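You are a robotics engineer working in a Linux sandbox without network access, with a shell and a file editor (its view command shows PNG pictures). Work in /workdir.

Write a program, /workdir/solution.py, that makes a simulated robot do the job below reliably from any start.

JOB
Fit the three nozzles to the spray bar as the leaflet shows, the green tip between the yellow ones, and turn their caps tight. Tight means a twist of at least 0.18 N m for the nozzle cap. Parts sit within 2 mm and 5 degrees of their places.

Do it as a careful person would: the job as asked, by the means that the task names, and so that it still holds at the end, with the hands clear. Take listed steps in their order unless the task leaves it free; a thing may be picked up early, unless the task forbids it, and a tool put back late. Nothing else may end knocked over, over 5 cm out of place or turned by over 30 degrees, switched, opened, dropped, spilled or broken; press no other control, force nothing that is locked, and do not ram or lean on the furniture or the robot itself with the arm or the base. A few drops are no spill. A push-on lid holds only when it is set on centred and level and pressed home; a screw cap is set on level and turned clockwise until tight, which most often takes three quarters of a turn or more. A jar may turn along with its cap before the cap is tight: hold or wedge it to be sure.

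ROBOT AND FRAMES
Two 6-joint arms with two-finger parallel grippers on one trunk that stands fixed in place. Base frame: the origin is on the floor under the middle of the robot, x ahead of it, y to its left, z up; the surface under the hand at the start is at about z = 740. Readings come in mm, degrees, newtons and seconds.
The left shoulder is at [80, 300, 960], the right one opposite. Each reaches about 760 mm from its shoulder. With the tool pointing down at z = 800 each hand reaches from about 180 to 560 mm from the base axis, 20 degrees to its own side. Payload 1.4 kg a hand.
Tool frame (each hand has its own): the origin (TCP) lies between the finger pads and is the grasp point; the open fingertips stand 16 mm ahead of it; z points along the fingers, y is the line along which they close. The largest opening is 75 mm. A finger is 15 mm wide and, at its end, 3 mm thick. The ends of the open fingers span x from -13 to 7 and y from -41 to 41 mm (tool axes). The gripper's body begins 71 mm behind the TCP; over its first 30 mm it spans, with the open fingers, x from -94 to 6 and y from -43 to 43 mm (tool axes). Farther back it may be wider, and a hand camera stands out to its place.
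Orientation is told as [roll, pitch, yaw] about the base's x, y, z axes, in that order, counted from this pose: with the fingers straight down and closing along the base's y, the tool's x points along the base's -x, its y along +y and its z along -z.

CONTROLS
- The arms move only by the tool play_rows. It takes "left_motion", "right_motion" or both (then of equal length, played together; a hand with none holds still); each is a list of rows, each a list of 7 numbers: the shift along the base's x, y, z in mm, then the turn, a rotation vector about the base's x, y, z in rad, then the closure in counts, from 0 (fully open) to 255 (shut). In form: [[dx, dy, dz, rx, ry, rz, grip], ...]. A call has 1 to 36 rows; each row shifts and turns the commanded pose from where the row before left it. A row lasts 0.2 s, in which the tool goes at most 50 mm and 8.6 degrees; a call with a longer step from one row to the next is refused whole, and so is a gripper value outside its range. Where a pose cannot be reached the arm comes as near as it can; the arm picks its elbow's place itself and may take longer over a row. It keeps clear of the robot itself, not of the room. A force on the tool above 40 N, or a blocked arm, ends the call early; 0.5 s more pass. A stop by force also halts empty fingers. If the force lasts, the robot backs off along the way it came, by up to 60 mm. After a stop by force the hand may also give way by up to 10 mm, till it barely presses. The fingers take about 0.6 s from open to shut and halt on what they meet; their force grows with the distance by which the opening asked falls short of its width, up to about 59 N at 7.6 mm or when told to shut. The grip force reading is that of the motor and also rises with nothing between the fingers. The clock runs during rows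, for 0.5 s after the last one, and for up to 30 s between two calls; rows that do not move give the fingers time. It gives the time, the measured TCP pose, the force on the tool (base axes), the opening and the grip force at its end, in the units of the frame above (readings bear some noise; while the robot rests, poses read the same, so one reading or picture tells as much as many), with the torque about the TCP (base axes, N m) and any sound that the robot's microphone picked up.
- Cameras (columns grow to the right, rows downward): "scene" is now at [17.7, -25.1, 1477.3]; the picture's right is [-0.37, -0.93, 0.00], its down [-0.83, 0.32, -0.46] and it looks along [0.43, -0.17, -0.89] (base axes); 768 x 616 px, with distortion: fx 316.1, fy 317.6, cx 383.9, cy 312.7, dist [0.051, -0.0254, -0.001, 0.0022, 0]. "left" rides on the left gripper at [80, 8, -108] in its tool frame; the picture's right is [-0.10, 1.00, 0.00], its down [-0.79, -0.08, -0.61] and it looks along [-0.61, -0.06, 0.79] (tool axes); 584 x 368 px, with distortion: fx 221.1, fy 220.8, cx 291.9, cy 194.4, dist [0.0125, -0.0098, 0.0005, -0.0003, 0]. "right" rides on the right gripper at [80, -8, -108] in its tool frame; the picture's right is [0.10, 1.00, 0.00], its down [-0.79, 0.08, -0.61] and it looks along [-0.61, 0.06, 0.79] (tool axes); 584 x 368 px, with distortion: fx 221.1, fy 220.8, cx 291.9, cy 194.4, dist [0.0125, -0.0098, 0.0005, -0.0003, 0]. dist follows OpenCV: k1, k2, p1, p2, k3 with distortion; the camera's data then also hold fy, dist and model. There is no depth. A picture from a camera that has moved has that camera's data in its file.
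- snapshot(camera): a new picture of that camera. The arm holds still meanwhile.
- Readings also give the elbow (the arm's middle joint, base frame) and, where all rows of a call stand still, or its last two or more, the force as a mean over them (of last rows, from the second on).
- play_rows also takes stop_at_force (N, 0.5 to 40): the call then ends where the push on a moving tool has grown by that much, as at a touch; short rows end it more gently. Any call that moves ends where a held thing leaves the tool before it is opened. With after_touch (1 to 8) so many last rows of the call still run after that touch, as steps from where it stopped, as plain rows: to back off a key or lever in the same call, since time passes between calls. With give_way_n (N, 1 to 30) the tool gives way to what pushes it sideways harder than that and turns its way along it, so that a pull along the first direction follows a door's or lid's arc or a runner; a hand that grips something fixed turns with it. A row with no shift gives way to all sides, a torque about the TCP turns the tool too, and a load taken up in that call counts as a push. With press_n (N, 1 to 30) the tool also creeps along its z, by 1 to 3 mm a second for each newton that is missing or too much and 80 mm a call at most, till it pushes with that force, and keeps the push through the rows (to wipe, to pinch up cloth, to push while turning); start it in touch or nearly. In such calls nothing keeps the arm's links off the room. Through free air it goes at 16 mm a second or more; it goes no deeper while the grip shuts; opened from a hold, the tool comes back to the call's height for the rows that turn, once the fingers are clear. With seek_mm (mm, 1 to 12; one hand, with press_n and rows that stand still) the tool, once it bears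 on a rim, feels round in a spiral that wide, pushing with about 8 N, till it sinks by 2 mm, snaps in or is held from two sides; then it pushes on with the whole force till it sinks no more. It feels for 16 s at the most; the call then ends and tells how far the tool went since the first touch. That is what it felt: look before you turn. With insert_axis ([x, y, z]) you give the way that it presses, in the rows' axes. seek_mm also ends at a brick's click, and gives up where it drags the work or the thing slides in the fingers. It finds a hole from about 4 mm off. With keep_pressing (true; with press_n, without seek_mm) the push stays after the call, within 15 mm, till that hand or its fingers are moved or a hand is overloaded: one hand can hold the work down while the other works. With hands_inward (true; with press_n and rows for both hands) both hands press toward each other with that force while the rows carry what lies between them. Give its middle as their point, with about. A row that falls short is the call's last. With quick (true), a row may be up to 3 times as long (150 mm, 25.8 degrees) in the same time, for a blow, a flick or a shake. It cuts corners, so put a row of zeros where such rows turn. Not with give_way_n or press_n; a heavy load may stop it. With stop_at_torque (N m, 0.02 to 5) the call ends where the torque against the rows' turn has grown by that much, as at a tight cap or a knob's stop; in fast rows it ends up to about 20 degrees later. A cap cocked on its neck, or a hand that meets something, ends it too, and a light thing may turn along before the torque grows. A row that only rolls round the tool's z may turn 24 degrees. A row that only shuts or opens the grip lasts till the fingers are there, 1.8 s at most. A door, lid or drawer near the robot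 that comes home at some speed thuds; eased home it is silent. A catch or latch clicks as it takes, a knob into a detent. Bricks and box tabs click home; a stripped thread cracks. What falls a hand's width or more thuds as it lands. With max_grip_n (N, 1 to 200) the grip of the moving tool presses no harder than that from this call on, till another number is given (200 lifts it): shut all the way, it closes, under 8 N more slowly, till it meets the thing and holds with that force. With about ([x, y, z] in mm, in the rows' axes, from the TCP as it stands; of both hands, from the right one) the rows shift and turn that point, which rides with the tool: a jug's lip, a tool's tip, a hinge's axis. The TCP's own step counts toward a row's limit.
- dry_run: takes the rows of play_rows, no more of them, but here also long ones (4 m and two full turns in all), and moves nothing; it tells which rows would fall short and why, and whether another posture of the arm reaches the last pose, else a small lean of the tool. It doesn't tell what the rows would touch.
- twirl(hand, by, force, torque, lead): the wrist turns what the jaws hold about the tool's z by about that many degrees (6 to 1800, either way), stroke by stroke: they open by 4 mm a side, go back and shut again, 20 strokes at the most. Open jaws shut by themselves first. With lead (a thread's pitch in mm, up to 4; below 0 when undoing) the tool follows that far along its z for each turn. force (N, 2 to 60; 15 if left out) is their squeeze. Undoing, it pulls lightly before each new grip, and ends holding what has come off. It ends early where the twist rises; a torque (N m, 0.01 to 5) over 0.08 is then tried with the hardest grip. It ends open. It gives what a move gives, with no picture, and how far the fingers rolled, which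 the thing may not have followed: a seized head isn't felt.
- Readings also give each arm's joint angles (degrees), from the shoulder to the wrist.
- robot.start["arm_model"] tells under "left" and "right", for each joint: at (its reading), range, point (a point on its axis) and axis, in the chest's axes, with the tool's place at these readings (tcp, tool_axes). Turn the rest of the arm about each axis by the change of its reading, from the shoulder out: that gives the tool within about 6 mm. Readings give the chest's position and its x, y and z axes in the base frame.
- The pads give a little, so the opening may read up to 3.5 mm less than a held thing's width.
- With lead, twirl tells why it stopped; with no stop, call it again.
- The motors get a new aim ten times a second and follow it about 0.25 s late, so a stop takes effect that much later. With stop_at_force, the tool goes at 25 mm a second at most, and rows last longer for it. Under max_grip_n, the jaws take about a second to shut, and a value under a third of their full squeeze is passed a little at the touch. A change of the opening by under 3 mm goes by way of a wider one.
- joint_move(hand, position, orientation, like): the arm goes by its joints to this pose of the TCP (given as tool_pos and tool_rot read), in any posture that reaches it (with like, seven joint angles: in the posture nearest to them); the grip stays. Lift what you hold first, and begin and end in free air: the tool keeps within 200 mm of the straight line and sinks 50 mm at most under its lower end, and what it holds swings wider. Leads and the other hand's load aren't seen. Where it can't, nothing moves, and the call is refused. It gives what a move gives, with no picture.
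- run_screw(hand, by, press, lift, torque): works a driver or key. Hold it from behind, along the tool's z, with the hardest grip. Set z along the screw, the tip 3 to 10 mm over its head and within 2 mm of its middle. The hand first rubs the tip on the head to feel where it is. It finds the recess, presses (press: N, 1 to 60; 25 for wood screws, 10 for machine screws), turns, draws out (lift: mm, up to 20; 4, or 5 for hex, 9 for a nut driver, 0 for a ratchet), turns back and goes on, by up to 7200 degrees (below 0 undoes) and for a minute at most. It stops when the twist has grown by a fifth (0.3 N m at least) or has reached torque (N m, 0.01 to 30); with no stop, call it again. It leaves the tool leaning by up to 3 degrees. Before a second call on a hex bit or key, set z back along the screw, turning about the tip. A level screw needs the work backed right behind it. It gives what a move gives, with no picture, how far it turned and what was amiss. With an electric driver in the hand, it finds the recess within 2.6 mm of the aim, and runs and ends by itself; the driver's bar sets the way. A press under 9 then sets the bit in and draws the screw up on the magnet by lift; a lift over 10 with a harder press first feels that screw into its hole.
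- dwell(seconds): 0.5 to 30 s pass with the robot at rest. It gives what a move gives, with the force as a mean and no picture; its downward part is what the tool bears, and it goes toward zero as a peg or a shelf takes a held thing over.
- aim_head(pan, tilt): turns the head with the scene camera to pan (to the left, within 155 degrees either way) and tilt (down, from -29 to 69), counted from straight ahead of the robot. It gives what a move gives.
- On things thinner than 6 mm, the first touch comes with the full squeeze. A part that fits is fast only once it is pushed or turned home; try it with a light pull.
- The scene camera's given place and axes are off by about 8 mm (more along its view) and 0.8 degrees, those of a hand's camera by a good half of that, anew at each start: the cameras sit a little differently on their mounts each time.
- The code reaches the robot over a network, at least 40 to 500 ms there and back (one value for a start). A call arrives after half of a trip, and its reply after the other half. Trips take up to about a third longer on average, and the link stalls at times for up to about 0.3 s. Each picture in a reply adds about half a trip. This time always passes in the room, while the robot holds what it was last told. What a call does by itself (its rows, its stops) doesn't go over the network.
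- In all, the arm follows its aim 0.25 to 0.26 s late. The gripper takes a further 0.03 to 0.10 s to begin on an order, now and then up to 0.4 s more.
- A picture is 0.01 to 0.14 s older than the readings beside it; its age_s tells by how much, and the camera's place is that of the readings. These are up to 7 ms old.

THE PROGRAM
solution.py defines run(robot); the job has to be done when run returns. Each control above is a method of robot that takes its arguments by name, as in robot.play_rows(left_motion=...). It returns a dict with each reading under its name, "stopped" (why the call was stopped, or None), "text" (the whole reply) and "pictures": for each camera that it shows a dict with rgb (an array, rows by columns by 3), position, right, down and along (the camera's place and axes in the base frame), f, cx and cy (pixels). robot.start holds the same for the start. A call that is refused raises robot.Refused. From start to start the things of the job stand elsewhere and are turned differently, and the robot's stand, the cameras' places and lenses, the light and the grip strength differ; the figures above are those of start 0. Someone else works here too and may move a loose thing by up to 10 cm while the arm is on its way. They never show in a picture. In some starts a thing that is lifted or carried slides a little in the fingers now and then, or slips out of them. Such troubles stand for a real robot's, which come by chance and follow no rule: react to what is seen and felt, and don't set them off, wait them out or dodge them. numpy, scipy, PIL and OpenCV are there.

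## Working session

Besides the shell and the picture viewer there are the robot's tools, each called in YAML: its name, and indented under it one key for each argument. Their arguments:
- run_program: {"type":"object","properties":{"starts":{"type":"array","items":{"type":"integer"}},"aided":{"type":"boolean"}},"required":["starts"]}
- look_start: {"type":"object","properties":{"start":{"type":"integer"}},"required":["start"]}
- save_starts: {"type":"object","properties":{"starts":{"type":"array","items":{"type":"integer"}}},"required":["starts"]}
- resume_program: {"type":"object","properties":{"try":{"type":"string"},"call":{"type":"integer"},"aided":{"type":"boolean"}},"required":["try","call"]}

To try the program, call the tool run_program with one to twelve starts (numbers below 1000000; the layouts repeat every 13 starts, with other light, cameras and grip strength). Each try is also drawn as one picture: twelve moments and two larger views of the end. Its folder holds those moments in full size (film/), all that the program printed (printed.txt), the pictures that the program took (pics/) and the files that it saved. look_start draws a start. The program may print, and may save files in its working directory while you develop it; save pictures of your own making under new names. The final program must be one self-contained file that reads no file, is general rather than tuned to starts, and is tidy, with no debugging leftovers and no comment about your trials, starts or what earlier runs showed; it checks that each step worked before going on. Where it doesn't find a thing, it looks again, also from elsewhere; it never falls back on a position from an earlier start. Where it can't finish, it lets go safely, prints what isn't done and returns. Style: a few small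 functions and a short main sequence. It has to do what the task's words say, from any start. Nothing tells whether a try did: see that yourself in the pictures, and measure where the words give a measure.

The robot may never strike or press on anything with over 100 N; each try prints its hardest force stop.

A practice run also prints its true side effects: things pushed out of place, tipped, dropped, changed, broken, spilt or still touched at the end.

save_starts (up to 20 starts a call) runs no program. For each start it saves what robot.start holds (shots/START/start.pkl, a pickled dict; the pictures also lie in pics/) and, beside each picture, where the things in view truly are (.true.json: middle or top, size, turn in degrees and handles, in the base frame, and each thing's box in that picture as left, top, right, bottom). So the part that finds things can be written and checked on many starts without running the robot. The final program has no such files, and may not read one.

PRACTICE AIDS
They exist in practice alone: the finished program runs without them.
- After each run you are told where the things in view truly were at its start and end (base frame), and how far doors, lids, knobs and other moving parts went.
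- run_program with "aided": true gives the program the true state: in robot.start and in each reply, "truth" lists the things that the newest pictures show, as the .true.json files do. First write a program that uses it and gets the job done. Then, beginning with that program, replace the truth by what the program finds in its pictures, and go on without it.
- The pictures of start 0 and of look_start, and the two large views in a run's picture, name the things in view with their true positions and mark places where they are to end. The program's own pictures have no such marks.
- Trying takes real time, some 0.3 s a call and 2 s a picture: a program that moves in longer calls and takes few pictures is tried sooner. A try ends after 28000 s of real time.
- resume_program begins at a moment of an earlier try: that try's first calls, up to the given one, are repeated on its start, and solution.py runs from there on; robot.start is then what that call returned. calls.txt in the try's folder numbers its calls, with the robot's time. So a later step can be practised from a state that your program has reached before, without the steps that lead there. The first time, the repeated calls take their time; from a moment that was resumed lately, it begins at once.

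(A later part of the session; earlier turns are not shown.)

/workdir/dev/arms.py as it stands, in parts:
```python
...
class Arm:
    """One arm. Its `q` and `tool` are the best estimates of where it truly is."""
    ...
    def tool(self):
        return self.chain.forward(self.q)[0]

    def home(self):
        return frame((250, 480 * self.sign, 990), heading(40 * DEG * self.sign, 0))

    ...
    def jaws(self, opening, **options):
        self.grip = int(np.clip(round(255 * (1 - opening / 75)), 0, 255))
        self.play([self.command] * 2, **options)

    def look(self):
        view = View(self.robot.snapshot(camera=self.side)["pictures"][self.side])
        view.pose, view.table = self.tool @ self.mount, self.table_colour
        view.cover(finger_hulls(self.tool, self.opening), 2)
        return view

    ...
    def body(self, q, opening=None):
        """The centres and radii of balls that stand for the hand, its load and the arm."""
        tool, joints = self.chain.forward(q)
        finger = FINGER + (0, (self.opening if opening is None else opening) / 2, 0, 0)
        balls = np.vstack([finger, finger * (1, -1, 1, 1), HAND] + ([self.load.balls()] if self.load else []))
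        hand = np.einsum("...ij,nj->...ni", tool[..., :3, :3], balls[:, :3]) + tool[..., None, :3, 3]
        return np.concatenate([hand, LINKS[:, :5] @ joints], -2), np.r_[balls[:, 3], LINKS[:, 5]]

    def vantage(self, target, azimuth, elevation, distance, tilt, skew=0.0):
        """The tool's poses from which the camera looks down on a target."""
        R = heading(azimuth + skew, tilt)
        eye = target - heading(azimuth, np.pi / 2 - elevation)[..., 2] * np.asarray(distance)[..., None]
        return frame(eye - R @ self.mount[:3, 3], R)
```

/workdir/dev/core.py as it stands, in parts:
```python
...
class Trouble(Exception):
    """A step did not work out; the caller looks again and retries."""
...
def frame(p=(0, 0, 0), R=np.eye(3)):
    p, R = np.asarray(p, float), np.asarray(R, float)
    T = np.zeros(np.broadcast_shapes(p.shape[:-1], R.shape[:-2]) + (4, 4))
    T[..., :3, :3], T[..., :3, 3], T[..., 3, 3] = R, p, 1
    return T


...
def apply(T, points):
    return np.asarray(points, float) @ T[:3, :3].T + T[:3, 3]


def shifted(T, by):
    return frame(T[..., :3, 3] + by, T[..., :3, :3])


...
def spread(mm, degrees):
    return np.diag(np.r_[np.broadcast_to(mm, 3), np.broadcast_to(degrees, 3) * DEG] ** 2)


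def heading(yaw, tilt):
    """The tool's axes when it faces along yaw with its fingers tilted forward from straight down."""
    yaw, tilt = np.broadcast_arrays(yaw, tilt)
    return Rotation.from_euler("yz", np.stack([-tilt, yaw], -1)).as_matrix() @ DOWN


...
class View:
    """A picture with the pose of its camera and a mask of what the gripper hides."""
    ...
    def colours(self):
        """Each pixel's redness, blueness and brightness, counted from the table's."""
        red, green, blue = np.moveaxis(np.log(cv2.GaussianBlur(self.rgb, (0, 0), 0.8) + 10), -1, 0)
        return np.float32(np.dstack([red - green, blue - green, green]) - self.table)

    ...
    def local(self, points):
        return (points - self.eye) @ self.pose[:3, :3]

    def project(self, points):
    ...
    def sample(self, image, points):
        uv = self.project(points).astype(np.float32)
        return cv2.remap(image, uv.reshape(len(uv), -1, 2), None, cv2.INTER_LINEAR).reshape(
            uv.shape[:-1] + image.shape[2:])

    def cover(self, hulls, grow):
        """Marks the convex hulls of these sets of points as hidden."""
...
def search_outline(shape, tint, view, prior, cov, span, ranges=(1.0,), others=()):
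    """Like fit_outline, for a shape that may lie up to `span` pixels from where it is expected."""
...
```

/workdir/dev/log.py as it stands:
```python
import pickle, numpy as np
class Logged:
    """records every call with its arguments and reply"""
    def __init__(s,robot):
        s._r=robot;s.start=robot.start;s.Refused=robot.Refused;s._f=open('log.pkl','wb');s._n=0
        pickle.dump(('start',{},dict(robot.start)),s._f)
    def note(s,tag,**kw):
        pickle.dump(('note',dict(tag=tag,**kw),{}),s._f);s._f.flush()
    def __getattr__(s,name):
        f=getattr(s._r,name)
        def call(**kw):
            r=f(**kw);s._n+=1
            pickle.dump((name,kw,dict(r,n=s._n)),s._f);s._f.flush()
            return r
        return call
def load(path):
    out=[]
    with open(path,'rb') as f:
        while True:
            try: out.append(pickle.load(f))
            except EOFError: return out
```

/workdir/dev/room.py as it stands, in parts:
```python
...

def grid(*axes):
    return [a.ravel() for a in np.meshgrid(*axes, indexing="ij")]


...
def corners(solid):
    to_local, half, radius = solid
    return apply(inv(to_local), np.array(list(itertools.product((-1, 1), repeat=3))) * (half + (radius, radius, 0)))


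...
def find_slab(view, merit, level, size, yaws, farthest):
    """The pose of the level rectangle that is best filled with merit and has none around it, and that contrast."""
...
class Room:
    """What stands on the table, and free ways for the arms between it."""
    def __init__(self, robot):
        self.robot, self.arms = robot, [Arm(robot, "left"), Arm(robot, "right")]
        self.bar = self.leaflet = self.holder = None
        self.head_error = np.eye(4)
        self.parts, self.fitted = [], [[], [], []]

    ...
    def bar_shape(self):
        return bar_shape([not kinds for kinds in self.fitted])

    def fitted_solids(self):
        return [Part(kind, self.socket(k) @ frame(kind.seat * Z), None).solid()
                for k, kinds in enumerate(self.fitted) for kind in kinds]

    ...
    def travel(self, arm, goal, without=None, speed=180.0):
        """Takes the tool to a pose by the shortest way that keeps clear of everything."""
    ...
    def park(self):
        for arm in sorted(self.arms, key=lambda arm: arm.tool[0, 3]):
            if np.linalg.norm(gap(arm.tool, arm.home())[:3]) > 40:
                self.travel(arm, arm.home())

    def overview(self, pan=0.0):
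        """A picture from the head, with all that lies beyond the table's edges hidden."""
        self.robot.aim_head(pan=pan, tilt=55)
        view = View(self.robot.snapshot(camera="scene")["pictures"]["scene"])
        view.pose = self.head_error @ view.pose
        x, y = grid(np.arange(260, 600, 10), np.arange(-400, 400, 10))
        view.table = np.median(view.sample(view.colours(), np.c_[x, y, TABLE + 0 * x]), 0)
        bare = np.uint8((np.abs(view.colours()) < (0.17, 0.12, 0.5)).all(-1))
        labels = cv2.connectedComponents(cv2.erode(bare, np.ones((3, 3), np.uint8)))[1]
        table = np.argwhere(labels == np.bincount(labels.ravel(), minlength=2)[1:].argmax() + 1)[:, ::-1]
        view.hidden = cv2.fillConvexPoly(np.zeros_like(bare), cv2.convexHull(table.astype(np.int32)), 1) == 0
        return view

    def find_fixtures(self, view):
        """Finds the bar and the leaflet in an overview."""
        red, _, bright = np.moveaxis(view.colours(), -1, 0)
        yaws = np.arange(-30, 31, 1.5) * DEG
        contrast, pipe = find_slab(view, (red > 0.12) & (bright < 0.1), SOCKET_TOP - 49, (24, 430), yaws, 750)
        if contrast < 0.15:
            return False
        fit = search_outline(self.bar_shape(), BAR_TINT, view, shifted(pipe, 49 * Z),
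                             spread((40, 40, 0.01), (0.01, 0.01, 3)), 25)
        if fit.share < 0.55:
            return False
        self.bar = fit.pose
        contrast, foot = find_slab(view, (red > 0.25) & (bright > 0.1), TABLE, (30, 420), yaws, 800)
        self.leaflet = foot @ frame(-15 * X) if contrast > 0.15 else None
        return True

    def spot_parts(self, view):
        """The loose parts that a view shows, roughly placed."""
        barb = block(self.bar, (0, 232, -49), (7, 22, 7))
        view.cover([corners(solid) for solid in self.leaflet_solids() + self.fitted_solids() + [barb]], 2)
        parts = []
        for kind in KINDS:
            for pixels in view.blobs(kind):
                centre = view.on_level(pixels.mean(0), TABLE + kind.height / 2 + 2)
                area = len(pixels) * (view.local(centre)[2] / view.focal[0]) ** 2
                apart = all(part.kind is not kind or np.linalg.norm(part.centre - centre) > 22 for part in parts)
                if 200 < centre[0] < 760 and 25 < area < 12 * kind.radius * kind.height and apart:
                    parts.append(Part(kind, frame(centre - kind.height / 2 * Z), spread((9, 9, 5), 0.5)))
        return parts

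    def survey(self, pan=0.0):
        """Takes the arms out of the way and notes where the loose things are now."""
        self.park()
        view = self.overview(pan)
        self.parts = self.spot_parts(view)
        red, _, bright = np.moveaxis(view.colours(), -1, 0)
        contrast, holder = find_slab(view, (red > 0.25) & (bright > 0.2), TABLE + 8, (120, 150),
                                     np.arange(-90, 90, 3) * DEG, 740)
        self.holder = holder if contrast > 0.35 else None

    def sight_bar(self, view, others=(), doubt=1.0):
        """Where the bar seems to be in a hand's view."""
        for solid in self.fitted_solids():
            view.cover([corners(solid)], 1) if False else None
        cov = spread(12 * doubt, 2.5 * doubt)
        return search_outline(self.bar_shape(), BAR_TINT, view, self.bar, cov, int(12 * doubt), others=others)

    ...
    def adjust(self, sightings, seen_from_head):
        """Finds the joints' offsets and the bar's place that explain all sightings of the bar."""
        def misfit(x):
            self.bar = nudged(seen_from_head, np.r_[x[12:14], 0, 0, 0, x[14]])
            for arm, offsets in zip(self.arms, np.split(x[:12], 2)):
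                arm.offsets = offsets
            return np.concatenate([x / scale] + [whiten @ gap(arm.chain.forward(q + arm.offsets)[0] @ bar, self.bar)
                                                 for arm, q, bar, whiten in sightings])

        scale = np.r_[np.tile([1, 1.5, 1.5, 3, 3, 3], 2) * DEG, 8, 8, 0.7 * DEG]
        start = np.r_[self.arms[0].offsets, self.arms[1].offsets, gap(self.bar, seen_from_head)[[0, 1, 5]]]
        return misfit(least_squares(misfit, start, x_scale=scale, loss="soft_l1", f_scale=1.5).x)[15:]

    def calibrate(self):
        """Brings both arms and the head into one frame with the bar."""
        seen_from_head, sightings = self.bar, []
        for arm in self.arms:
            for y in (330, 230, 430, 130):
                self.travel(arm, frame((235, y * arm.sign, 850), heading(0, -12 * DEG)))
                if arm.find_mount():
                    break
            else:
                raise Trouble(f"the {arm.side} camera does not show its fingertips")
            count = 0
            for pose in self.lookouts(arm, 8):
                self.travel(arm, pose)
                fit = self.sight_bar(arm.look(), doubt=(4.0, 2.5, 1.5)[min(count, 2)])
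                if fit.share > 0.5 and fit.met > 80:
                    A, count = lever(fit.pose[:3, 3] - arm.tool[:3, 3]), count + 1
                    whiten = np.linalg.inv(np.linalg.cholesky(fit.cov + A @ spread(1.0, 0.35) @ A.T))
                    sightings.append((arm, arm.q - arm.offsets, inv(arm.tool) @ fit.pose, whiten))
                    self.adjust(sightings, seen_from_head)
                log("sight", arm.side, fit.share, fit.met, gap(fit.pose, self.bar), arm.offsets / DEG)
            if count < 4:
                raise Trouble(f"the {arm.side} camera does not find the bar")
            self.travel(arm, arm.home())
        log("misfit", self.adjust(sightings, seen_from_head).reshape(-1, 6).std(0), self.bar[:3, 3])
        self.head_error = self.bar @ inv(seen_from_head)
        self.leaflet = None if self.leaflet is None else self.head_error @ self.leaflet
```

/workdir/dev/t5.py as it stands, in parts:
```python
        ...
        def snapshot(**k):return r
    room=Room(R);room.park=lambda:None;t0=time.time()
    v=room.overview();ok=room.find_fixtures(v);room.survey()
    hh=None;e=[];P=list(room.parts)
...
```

View /workdir/z.png

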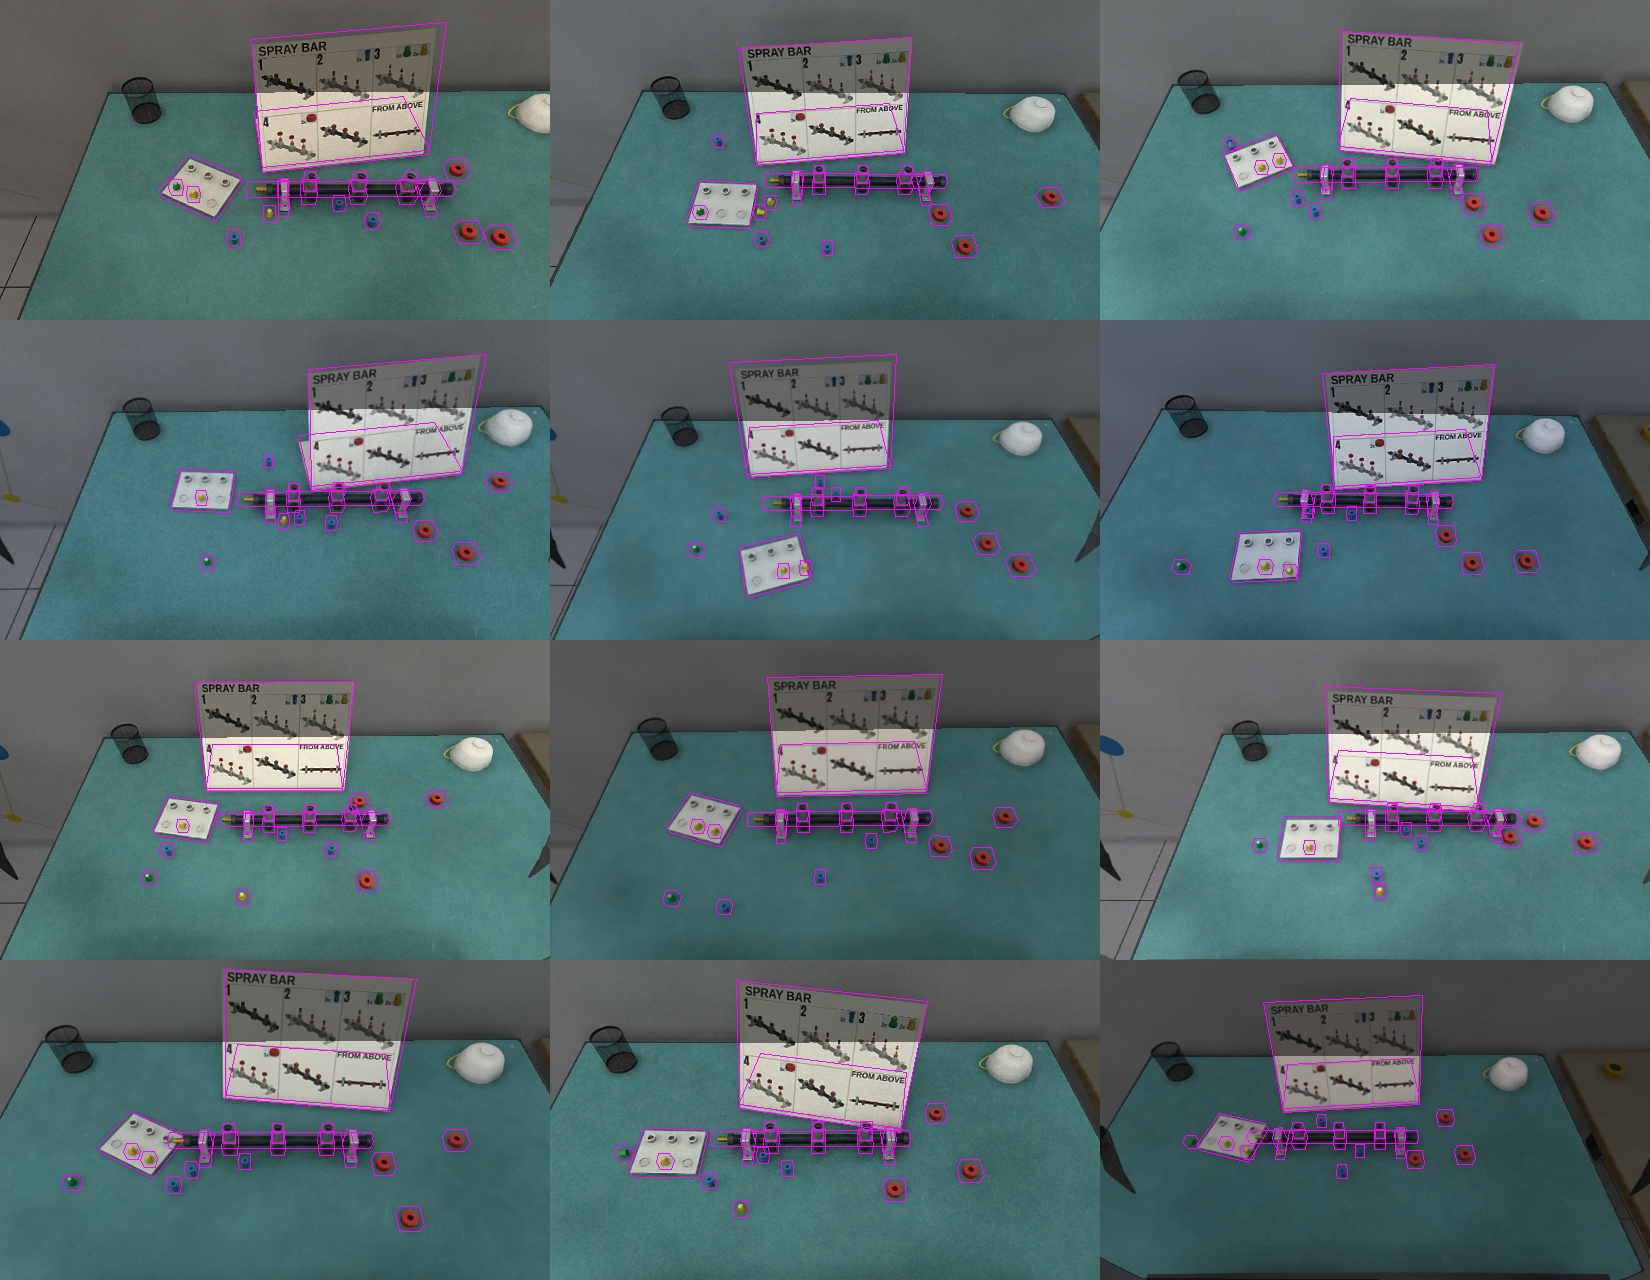

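```bash
cd /workdir/dev && python3 - <<'E'
s=open('room.py').read()
a=s.index('    def find_fixtures');b=s.index('    def spot_parts')
s=s[:a]+'''    def align(self, view):
        """Finds the bar in an overview and, by it, sets the head camera's pose right."""
        red, _, bright = np.moveaxis(view.colours(), -1, 0)
        _, pipe = find_slab(view, (red > 0.12) & (bright < 0.1), SOCKET_TOP - 49, (24, 430), SLANTS, 750)
        if pipe is None:
            return False
        fit = search_outline(self.bar_shape(), BAR_TINT, view, shifted(pipe, 49 * Z),
                             spread((40, 40, 25), (0.01, 0.01, 3)), 25, (0.98, 1.02))
        if fit.share < 0.5:
            return False
        if self.bar is None:
            ray = fit.pose[:3, 3] - view.eye
            self.bar = shifted(fit.pose, ray * (SOCKET_TOP - fit.pose[2, 3]) / ray[2])
        view.pose = self.bar @ inv(fit.pose) @ view.pose
        return True

'''+s[b:]
a=s.index('    def survey');b=s.index('    def sight_bar')
s=s[:a]+'''    def survey(self):
        """Takes the arms out of the way and notes where the things are now."""
        self.park()
        for pan in (0, 20, -20):
            view = self.overview(pan)
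            if self.align(view):
                break
        else:
            raise Trouble("the spray bar is not to be seen")
        red, _, bright = np.moveaxis(view.colours(), -1, 0)
        white = (red > 0.25) & (bright > 0.15)
        contrast, foot = find_slab(view, white, TABLE, (30, 420), SLANTS, 800)
        self.leaflet = foot @ frame(-15 * X) if contrast > 0.15 else None
        self.parts = self.spot_parts(view)
        contrast, holder = find_slab(view, white, TABLE + 8, (120, 150), np.arange(-90, 90, 3) * DEG, 740)
        self.holder = holder if contrast > 0.35 else None

'''+s[b:]
s=s.replace('''        view.pose = self.head_error @ view.pose
''','').replace('''        self.head_error = np.eye(4)
''','').replace('''        self.head_error = self.bar @ inv(seen_from_head)
        self.leaflet = None if self.leaflet is None else self.head_error @ self.leaflet
''','').replace('''        for solid in self.fitted_solids():
            view.cover([corners(solid)], 1) if False else None
''','').replace('def overview(self, pan=0.0)','def overview(self, pan)').replace('8, 8, 0.7 * DEG]','10, 10, 0.7 * DEG]')
s=s.replace('def grid(','SLANTS = np.arange(-30, 31, 1.5) * DEG      # how askew the bar and the leaflet may stand\n\n\ndef grid(')
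open('room.py','w').write(s)
E
sed -i 's/v=room.overview();ok=room.find_fixtures(v);room.survey()/room.survey();v=room.overview(0);ok=room.align(v)/' t5.py; python3 t5.py
cat > /workdir/solution.py <<'E'
import sys;sys.path.insert(0,'/workdir/dev')
from room import *
from log import Logged
def run(robot):
    robot=Logged(robot)
    room=Room(robot);room.survey();room.calibrate();room.survey()
    L,R=room.arms
    robot.note('cal',offsets=[a.offsets for a in room.arms],mount=[a.mount for a in room.arms],bar=room.bar,table=[a.table_colour for a in room.arms])
    KN={'blue strainer':STRAINER,'yellow nozzle tip':YELLOW,'green nozzle tip':GREEN,'nozzle cap':CAP}
    for th in robot.snapshot(camera='scene')['truth']:
        if th['name'] in KN:
            p=min(room.parts,key=lambda p:np.linalg.norm(p.centre-th['centre']));log(th['name'],th['centre'],p.centre-th['centre'])
    L.jaws(20);R.jaws(0)
    for yaw,tilt in ((0,30),(-90,30),(-90,-30),(40,30)):
        T=frame((380,40,860),heading(yaw*DEG,tilt*DEG));room.travel(L,T)
        tgt=apply(T,(-10,0,-50))
        try:
            room.travel(R,R.vantage(tgt,80*DEG,25*DEG,290,48*DEG));R.look();robot.note('side',tool=L.tool,cam=R.tool@R.mount,w=L.opening,q=L.q)
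            room.travel(R,R.home())
        except Trouble as e:log(e)
E
```

```text
13 True [ 511.2 -189.5] 0.1 9 [-27.2   9.8] [5.4 2.8] None [] 2.5
14 True [536.4 -97.1] -0.6 9 [-1.5  5.3] [8.7 4.1] (array([0., 7.]), -1) [] 2.5
15 True [554.6 -45.7] 0.1 9 [15.8  4.6] [5.4 3.3] None [] 2.5
16 True [ 541.1 -157.4] 0.7 9 [ 3.2 -9.7] [7.2 2.2] None [] 2.5
17 True [528.3 -92.2] -0.1 9 [-9.8  7.8] [5.  3.9] None [] 2.5
18 True [536.3  10.8] -1.0 9 [-1.4 14. ] [10.2  2.7] (array([ 1., 16.]), 0) [] 2.5
19 True [543. -95.] 0.3 9 [4.5 3.8] [5.7 3.1] None [] 2.5
20 True [542.2 -54.8] 0.8 9 [ 4.  -7.6] [8.4 5.1] (array([-3., -7.]), 0) [] 2.5
21 True [ 541.3 -157.8] -0.1 9 [ 3.2 -9.1] [6.  3.8] None [] 2.6
22 True [535.2  -7.7] 0.1 9 [-2.7 -8. ] [5.2 4.3] (array([-4., -8.]), 1) [] 2.5
23 True [539.9  14.9] 0.4 9 [ 1.2 16. ] [6.  3.6] (array([-1., 21.]), 2) [] 2.5
24 True [549.6  95.1] 0.3 9 [12.6 -4.4] [5.9 2.4] (array([10., -2.]), 0) [] 2.5
```

run_program:
  starts: [13,24,18]
  aided: true

```text
start 13: the program ran to its end; ended at 154 s after 69 calls; force stops 0; side effects: none; picture: runs/008_start13/film.png
truly, at the start (base frame, mm): blue strainer middle [463.0, -225.0, 753.0], turned 108.0 degrees; yellow nozzle tip middle [541.0, 189.0, 757.0], turned -117.0 degrees; blue strainer middle [420.0, 83.0, 753.0], turned -30.0 degrees; green nozzle tip middle [564.0, 233.0, 757.0], turned -117.0 degrees; blue strainer middle [509.0, -155.0, 753.0], turned 126.0 degrees; yellow nozzle tip middle [492.0, 7.0, 749.0], turned 126.0 degrees; nozzle cap middle [429.0, -500.0, 748.0], turned 152.0 degrees; nozzle cap middle [443.0, -436.0, 748.0], turned -113.0 degrees; nozzle cap middle [619.0, -462.0, 748.0], turned -97.0 degrees; nozzle parts holder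 middle [570.0, 174.0, 749.0], turned -117.0 degrees
truly, at the end (base frame, mm): blue strainer middle [463.0, -225.0, 753.0], turned 108.0 degrees; blue strainer middle [420.0, 83.0, 753.0], turned -30.0 degrees; blue strainer middle [509.0, -155.0, 753.0], turned 126.0 degrees; nozzle cap middle [429.0, -500.0, 748.0], turned 152.0 degrees; nozzle cap middle [443.0, -436.0, 748.0], turned -113.0 degrees; nozzle cap middle [619.0, -462.0, 748.0], turned -97.0 degrees; nozzle parts holder middle [570.0, 174.0, 749.0], turned -117.0 degrees; spray bar leaflet middle [741.0, -172.0, 873.0], turned -82.0 degrees

start 24: the program ran to its end; ended at 128 s after 68 calls; force stops 0; side effects: none; picture: runs/008_start24/film.png
truly, at the start (base frame, mm): blue strainer middle [501.0, 44.0, 753.0], turned -38.0 degrees; yellow nozzle tip middle [534.0, 424.0, 757.0], turned -105.0 degrees; blue strainer middle [436.0, 89.0, 753.0], turned 71.0 degrees; green nozzle tip middle [544.0, 529.0, 747.0], turned -6.0 degrees; blue strainer middle [607.0, 161.0, 753.0], turned 46.0 degrees; yellow nozzle tip middle [505.0, 358.0, 757.0], turned -81.0 degrees; nozzle cap middle [481.0, -109.0, 748.0], turned -104.0 degrees; nozzle cap middle [497.0, -249.0, 748.0], turned -119.0 degrees; nozzle cap middle [629.0, -211.0, 748.0], turned 176.0 degrees
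truly, at the end (base frame, mm): blue strainer middle [501.0, 44.0, 753.0], turned -38.0 degrees; blue strainer middle [436.0, 89.0, 753.0], turned 71.0 degrees; green nozzle tip middle [544.0, 529.0, 747.0], turned -6.0 degrees; blue strainer middle [607.0, 161.0, 753.0], turned 46.0 degrees; nozzle cap middle [481.0, -109.0, 748.0], turned -104.0 degrees; nozzle cap middle [497.0, -249.0, 748.0], turned -119.0 degrees; nozzle cap middle [629.0, -211.0, 748.0], turned 176.0 degrees; spray bar leaflet middle [772.0, 82.0, 873.0], turned -85.0 degrees; nozzle parts holder middle [565.0, 416.0, 749.0], turned -105.0 degrees

start 18: the program ran to its end; ended at 158 s after 73 calls; force stops 0; side effects: none; picture: runs/008_start18/film.png
truly, at the start (base frame, mm): blue strainer middle [507.0, 160.0, 759.0], turned -177.0 degrees; yellow nozzle tip middle [362.0, 246.0, 757.0], turned -87.0 degrees; blue strainer middle [400.0, 111.0, 753.0], turned 164.0 degrees; green nozzle tip middle [363.0, 444.0, 749.0], turned 89.0 degrees; blue strainer middle [506.0, 47.0, 753.0], turned -171.0 degrees; yellow nozzle tip middle [349.0, 186.0, 759.0], turned 60.0 degrees; nozzle cap middle [377.0, -248.0, 748.0], turned -15.0 degrees; nozzle cap middle [385.0, -381.0, 748.0], turned 27.0 degrees; nozzle cap middle [452.0, -195.0, 748.0], turned 18.0 degrees; nozzle parts holder middle [394.0, 248.0, 749.0], turned -87.0 degrees; spray bar leaflet middle [715.0, -102.0, 873.0], turned -84.0 degrees
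truly, at the end (base frame, mm): yellow nozzle tip middle [362.0, 246.0, 757.0], turned -87.0 degrees; blue strainer middle [400.0, 111.0, 753.0], turned 164.0 degrees; blue strainer middle [506.0, 47.0, 753.0], turned -171.0 degrees; yellow nozzle tip middle [349.0, 186.0, 759.0], turned 60.0 degrees; nozzle cap middle [377.0, -248.0, 748.0], turned -15.0 degrees; nozzle cap middle [385.0, -381.0, 748.0], turned 27.0 degrees; nozzle cap middle [452.0, -195.0, 748.0], turned 18.0 degrees; nozzle parts holder middle [394.0, 248.0, 749.0], turned -87.0 degrees; spray bar leaflet middle [715.0, -102.0, 873.0], turned -84.0 degrees
```

```bash
cd /workdir && cat runs/008_*/dev.txt
```

```text
sight left 0.91 248.65 [  2.53 -10.01   4.77  -0.02  -0.01  -0.02] [-0.03 -0.53  0.62  1.22 -0.8  -1.14]
sight left 0.79 194.59 [ 3.36 -1.04 -0.68 -0.   -0.01  0.  ] [-0.08 -0.91  0.92  1.45 -0.8  -1.21]
sight left 0.95 299.73 [0.45 0.24 0.71 0.   0.   0.  ] [-0.06 -1.08  1.31  1.24 -0.69 -1.16]
sight left 0.95 331.9 [-0.04  2.38  1.6   0.    0.02  0.01] [-0.05 -0.83  1.19  0.99 -0.57 -1.11]
sight left 0.88 316.0 [ 2.3   3.12  0.93 -0.    0.01  0.  ] [-0.17 -0.55  0.91  0.89 -0.71 -1.17]
sight left 0.9 226.85 [ 1.84 -0.86 -0.4  -0.01  0.   -0.  ] [-0.21 -0.54  0.83  1.02 -0.77 -1.21]
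sight left 0.91 321.0 [ 0.83  0.85  2.58 -0.    0.01  0.  ] [-0.23 -0.3   0.54  1.07 -0.75 -1.19]
sight left 0.91 187.0 [ 1.71  0.5   1.53 -0.    0.   -0.  ] [-0.35 -0.14  0.35  1.15 -0.88 -1.32]
sight right 0.93 324.99 [10.02  6.02  1.43 -0.01 -0.04  0.04] [-0.61 -0.08 -0.49  2.8   0.07  1.85]
sight right 0.82 280.0 [-0.99 -0.53  0.29 -0.01  0.    0.  ] [-0.74 -0.43  0.17  2.32 -0.09  1.83]
sight right 0.91 297.25 [ 0.78 -0.87 -0.44 -0.01  0.   -0.  ] [-0.81 -0.52  0.31  2.35 -0.17  1.87]
sight right 0.86 272.0 [-0.84  1.7   0.9   0.01  0.    0.  ] [-0.78 -0.55  0.37  2.28 -0.06  1.89]
sight right 0.92 319.0 [ 0.   -0.39 -0.42 -0.    0.01  0.  ] [-0.72 -0.59  0.46  2.14  0.    1.98]
sight right 0.93 328.0 [ 1.32 -1.86 -1.27 -0.01  0.01 -0.  ] [-0.71 -0.69  0.62  1.99 -0.05  2.  ]
sight right 0.87 301.0 [ 1.16 -1.01  0.13  0.   -0.   -0.  ] [-0.65 -0.6   0.5   2.06 -0.05  2.  ]
sight right 0.83 214.02 [-0.13  0.4   0.53  0.01 -0.01 -0.  ] [-0.63 -0.57  0.45  2.12  0.01  2.  ]
misfit [0.71 0.66 0.65 0.64 0.97 0.59] [ 532.26 -203.47  827.  ]
blue strainer [463.0, -225.0, 753.0] [-2.69 -5.26  2.3 ]
yellow nozzle tip [541.0, 189.0, 757.0] [-3.73 -2.79 -5.6 ]
blue strainer [420.0, 83.0, 753.0] [-0.08 -1.3   2.3 ]
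green nozzle tip [564.0, 233.0, 757.0] [-4.32 -2.26 -5.6 ]
blue strainer [509.0, -155.0, 753.0] [-2.62 -5.38  2.3 ]
yellow nozzle tip [492.0, 7.0, 749.0] [-10.4   -3.65   2.4 ]
nozzle cap [429.0, -500.0, 748.0] [-9.06 -5.25  1.5 ]
nozzle cap [443.0, -436.0, 748.0] [-8.71 -4.52  1.5 ]
nozzle cap [619.0, -462.0, 748.0] [-11.04  -3.72   1.5 ]
sight left 0.89 303.36 [ 1.51  1.87 -3.81  0.03 -0.01 -0.02] [ 0.61 -0.54  0.18  0.1   1.38 -1.68]
sight left 0.84 131.68 [ 3.05  1.45  0.65 -0.02  0.   -0.01] [-0.11 -0.34 -0.11  0.27  0.44 -2.5 ]
sight left 0.85 216.09 [ 0.41  3.77 -0.76  0.01  0.    0.  ] [-0.22 -0.46  0.13  0.04  0.43 -2.65]
sight left 0.92 262.2 [-0.04  0.21 -2.03 -0.   -0.    0.  ] [-0.18 -0.32 -0.19  0.25  0.54 -2.55]
sight left 0.86 276.32 [ 1.08  1.2  -1.54  0.01  0.02  0.  ] [-0.31 -0.51  0.2  -0.17  0.48 -2.81]
sight left 0.94 310.35 [ 0.48  1.8  -2.24  0.    0.01  0.01] [-0.33 -0.48  0.16 -0.24  0.53 -2.8 ]
sight left 0.78 113.8 [-1.31 -1.76  2.06 -0.01 -0.   -0.  ] [-0.24 -0.37  0.02 -0.1   0.52 -2.7 ]
sight left 0.88 273.25 [ 0.22 -0.52  2.44  0.    0.01  0.01] [-0.25 -0.32  0.04 -0.16  0.59 -2.67]
sight right 0.91 310.89 [-6.27  4.1  -3.69 -0.    0.01  0.04] [-0.11 -0.56  0.2   0.06  1.26  2.01]
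sight right 0.86 245.49 [ 2.64 -0.17  0.57  0.   -0.01 -0.01] [-0.18 -0.68  0.22  0.45  1.23  1.99]
sight right 0.87 293.34 [-0.88 -1.87 -2.96 -0.    0.02 -0.  ] [ 0.03 -0.72  0.32  0.11  1.48  2.16]
sight right 0.93 319.11 [ 0.8  -2.12 -2.38 -0.    0.   -0.01] [ 0.09 -0.62  0.12  0.13  1.41  2.09]
sight right 0.89 315.43 [-1.11 -0.16  2.55  0.    0.    0.  ] [ 0.09 -0.37 -0.06  0.02  1.36  2.  ]
sight right 0.8 144.71 [ 1.07 -0.6   2.62  0.01 -0.02 -0.01] [ 0.16 -0.21 -0.28  0.25  1.45  2.08]
sight right 0.91 295.0 [-0.34  0.82  2.24  0.    0.02 -0.  ] [ 0.11 -0.14 -0.29  0.25  1.38  2.  ]
sight right 0.83 153.87 [ 1.4  -1.12  0.8   0.01  0.   -0.  ] [ 0.16 -0.05 -0.38  0.27  1.39  2.01]
misfit [0.55 0.93 1.16 0.84 1.26 0.52] [542.46  -1.51 827.  ]
blue strainer [507.0, 160.0, 759.0] [12.16  2.94 -3.7 ]
yellow nozzle tip [362.0, 246.0, 757.0] [ 0.89  0.61 -5.6 ]
blue strainer [400.0, 111.0, 753.0] [ 5.65 -0.16  2.3 ]
green nozzle tip [363.0, 444.0, 749.0] [-3.36  1.58  2.4 ]
blue strainer [506.0, 47.0, 753.0] [ 8.01 -0.42  2.3 ]
yellow nozzle tip [349.0, 186.0, 759.0] [ 1.99 -0.38 -7.6 ]
nozzle cap [377.0, -248.0, 748.0] [ 3.54 -2.56  1.5 ]
nozzle cap [385.0, -381.0, 748.0] [ 3.8  -1.26  1.5 ]
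nozzle cap [452.0, -195.0, 748.0] [ 2.99 -2.47  1.5 ]
sight left 0.89 263.84 [14.67 -2.65  5.87 -0.01 -0.06  0.03] [ 0.2   0.27 -0.26  3.03  1.57  1.14]
sight left 0.9 270.19 [ 4.91  0.56 -0.69  0.   -0.    0.01] [ 0.54 -0.29  0.48  3.12  2.01  1.76]
sight left 0.85 242.8 [ 0.62 -1.47 -0.14 -0.   -0.   -0.  ] [ 0.68 -0.02  0.01  3.46  2.05  1.94]
sight left 0.94 291.57 [-1.6   2.36 -1.3   0.    0.02  0.  ] [ 0.5   0.06 -0.09  3.33  1.89  1.7 ]
sight left 0.84 157.0 [ 0.89  1.64  1.11 -0.    0.01  0.  ] [ 0.44  0.22 -0.3   3.33  1.83  1.68]
sight left 0.94 323.79 [-0.76  0.22 -0.3   0.    0.01  0.  ] [ 0.38  0.2  -0.25  3.26  1.8   1.57]
sight left 0.85 307.78 [-1.94 -0.4  -0.55  0.    0.01  0.  ] [ 0.4   0.15 -0.16  3.19  1.79  1.6 ]
sight left 0.83 188.69 [ 0.86  1.21 -0.47 -0.   -0.    0.  ] [ 0.36  0.14 -0.17  3.22  1.78  1.58]
sight right 0.85 277.89 [ 8.68 -9.42 -7.04 -0.02  0.02 -0.03] [ 0.8  -1.32  1.47 -1.18 -0.78 -0.8 ]
sight right 0.82 212.92 [-3.57 -2.44 -3.3  -0.    0.01 -0.01] [ 0.86 -0.53  0.08 -0.72 -1.03 -1.2 ]
sight right 0.85 184.63 [-0.32 -3.82  3.44 -0.    0.01 -0.01] [ 1.13 -0.01 -0.51 -0.77 -0.89 -1.24]
sight right 0.94 306.0 [ 0.68 -1.    3.85  0.    0.02 -0.  ] [ 1.14  0.43 -0.99 -0.68 -1.1  -1.41]
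sight right 0.92 322.71 [ 1.69 -1.43 -2.07 -0.01  0.03 -0.01] [ 1.23  0.32 -0.78 -0.93 -1.02 -1.39]
sight right 0.95 309.51 [ 1.54 -1.17 -2.78 -0.    0.01 -0.01] [ 1.26  0.3  -0.74 -1.08 -1.07 -1.49]
sight right 0.89 234.82 [-0.57  1.15  0.62  0.   -0.    0.  ] [ 1.22  0.38 -0.85 -1.   -1.12 -1.52]
sight right 0.85 195.0 [-0.9  -0.38 -0.58  0.   -0.    0.  ] [ 1.22  0.36 -0.86 -0.97 -1.1  -1.48]
misfit [0.77 0.73 0.79 0.59 1.31 0.4 ] [536.62 114.83 827.  ]
blue strainer [501.0, 44.0, 753.0] [ 5.57 14.39  2.3 ]
yellow nozzle tip [534.0, 424.0, 757.0] [-13.09  17.47  -5.6 ]
blue strainer [436.0, 89.0, 753.0] [ 1.45 12.84  2.3 ]
green nozzle tip [544.0, 529.0, 747.0] [-19.96  12.93   4.4 ]
blue strainer [607.0, 161.0, 753.0] [ 1.42 19.97  2.3 ]
yellow nozzle tip [505.0, 358.0, 757.0] [-11.38  14.51  -5.6 ]
nozzle cap [481.0, -109.0, 748.0] [ 5.59 12.45  1.5 ]
nozzle cap [497.0, -249.0, 748.0] [10.91 12.94  1.5 ]
nozzle cap [629.0, -211.0, 748.0] [10.86 17.06  1.5 ]
```

```bash
cd /workdir/dev && cat > t7.py <<'E'
from room import *
from log import load
ims=[]
for st in (13,18):
  L=load(f'../runs/008_start{st}/log.pkl')
  class R:start=L[0][2]
  a=Arm(R,'left')
  for i,(n,k,r) in enumerate(L):
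    if n=='note' and k['tag']=='side':
        v=View(L[i-1][2]['pictures']['right']);v.pose=k['cam'];S=3
        im=cv2.resize(v.rgb.astype(np.uint8),None,fx=S,fy=S,interpolation=cv2.INTER_CUBIC)
        im=(255*(im/255.)**.6).astype(np.uint8)
        P,rad=a.body(k['q'],k['w'])
        for p,rr in zip(P,rad):
            z=v.local(p)[2]
            if z>30:cv2.circle(im,tuple(((v.project(p)+.5)*S).astype(int)),int(rr*221/z*S),(255,0,0),1)
        ims.append(im[:690,480:1300][::-1,::-1])
print(len(ims))
cv2.imwrite('../z.png',np.vstack([np.hstack(ims[i:i+2]) for i in range(0,4,2)])[...,::-1])
E
python3 t7.py
```

```text
8
```

View /workdir/z.png

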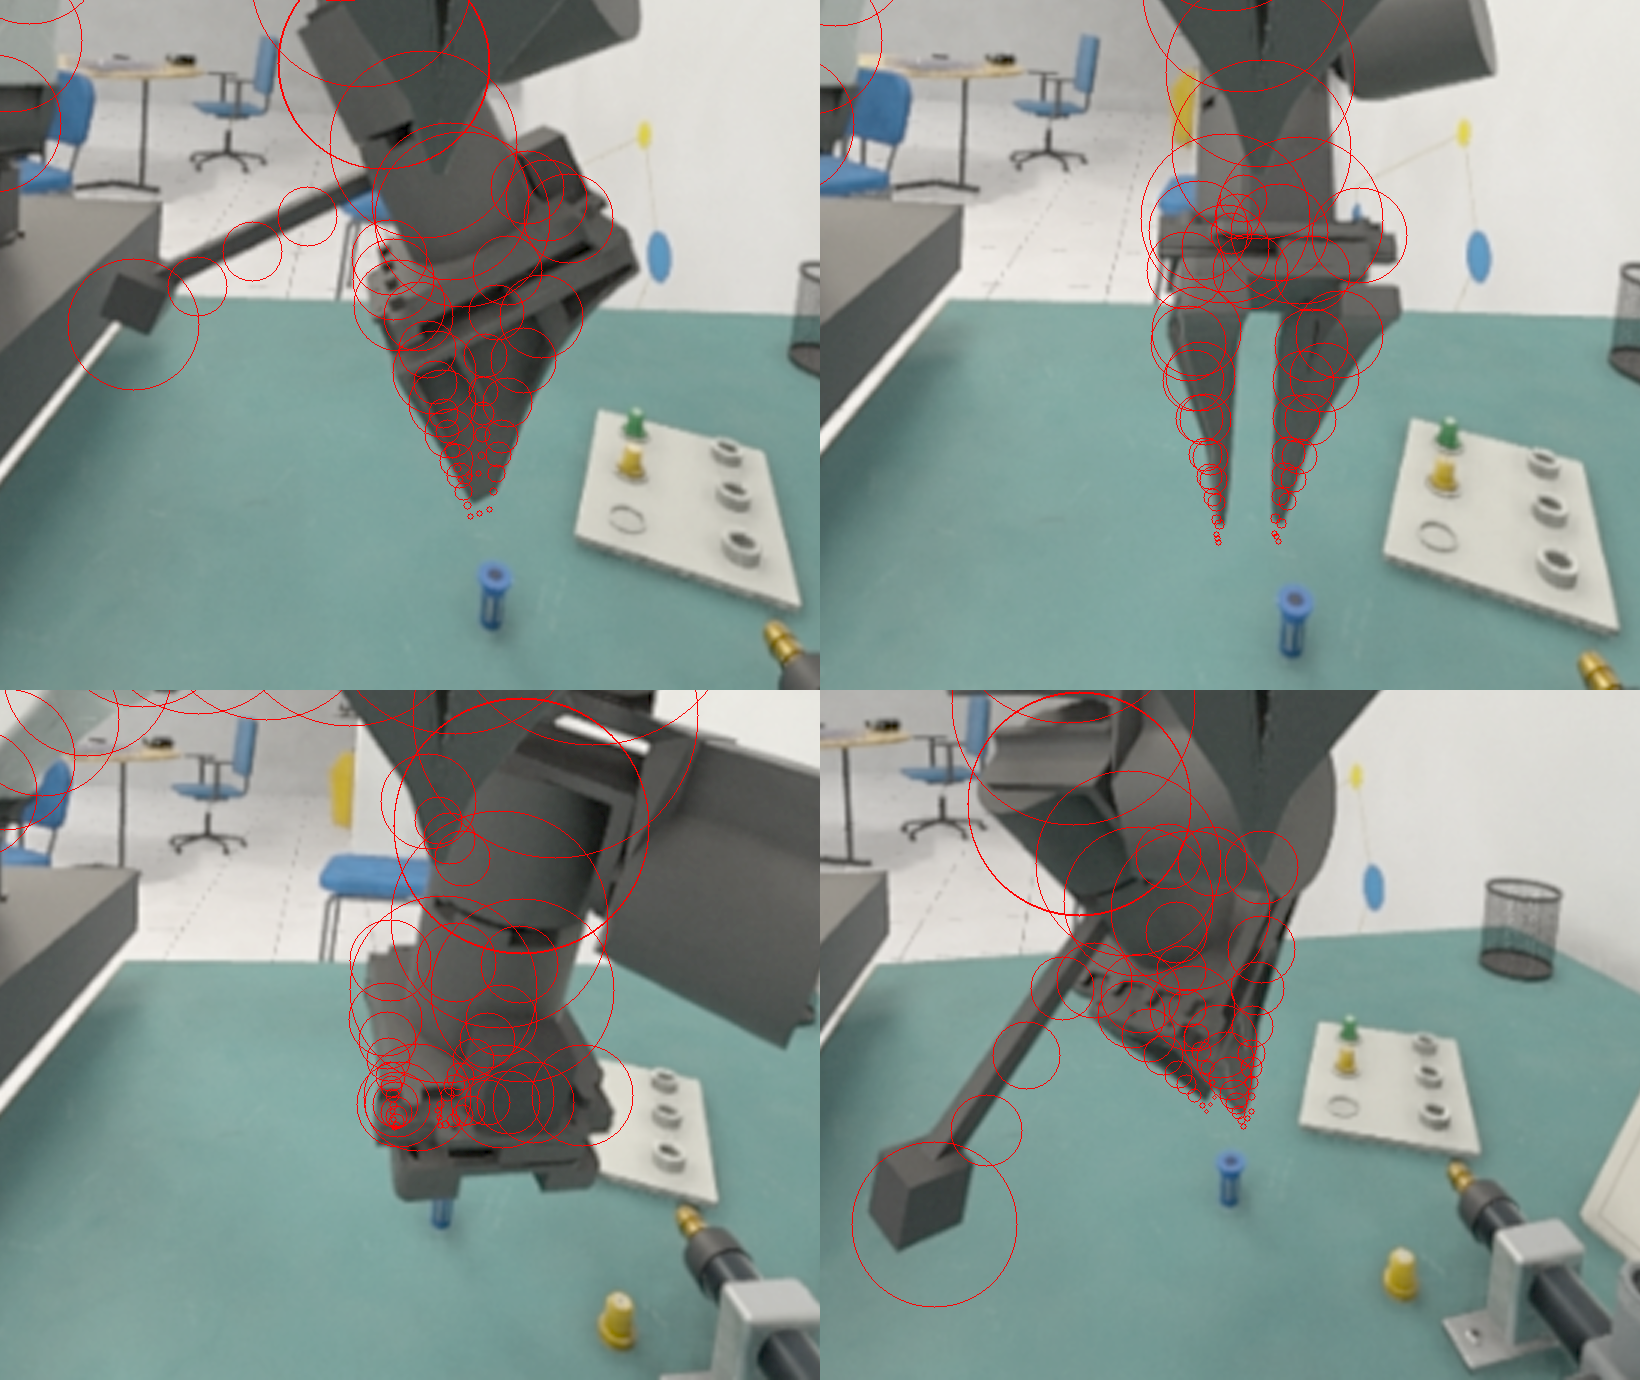

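```bash
cd /workdir/dev && cat > t8.py <<'E'
from room import *
from log import load
ims=[]
for st in (13,18,24):
  L=load(f'../runs/008_start{st}/log.pkl')
  i=[i for i,(n,k,r) in enumerate(L) if n=='note' and k['tag']=='side'][0];k=L[i][1]
  v=View(L[i-1][2]['pictures']['right']);v.pose=k['cam'];S=4
  z,x=np.meshgrid(np.arange(-160,30,1/S),np.arange(110,-110,-1/S),indexing='ij')
  im=v.sample(v.rgb,apply(k['tool'],np.dstack([x,0*x-k['w']/2-2,z])))
  im=(255*(im/255.)**.6).astype(np.uint8)
  for a in range(-160,30,10):im[(a+160)*S,::(1 if a%50==0 else 4)]=(255,0,0)
  for a in range(110,-110,-10):im[::(1 if a%50==0 else 4),(110-a)*S]=(255,0,0)
  ims.append(im if st==13 else im[380:,200:])
cv2.imwrite('../z.png',np.hstack([ims[0],np.vstack(ims[1:])])[...,::-1])
E
python3 t8.py
```

```text
(no output)
```

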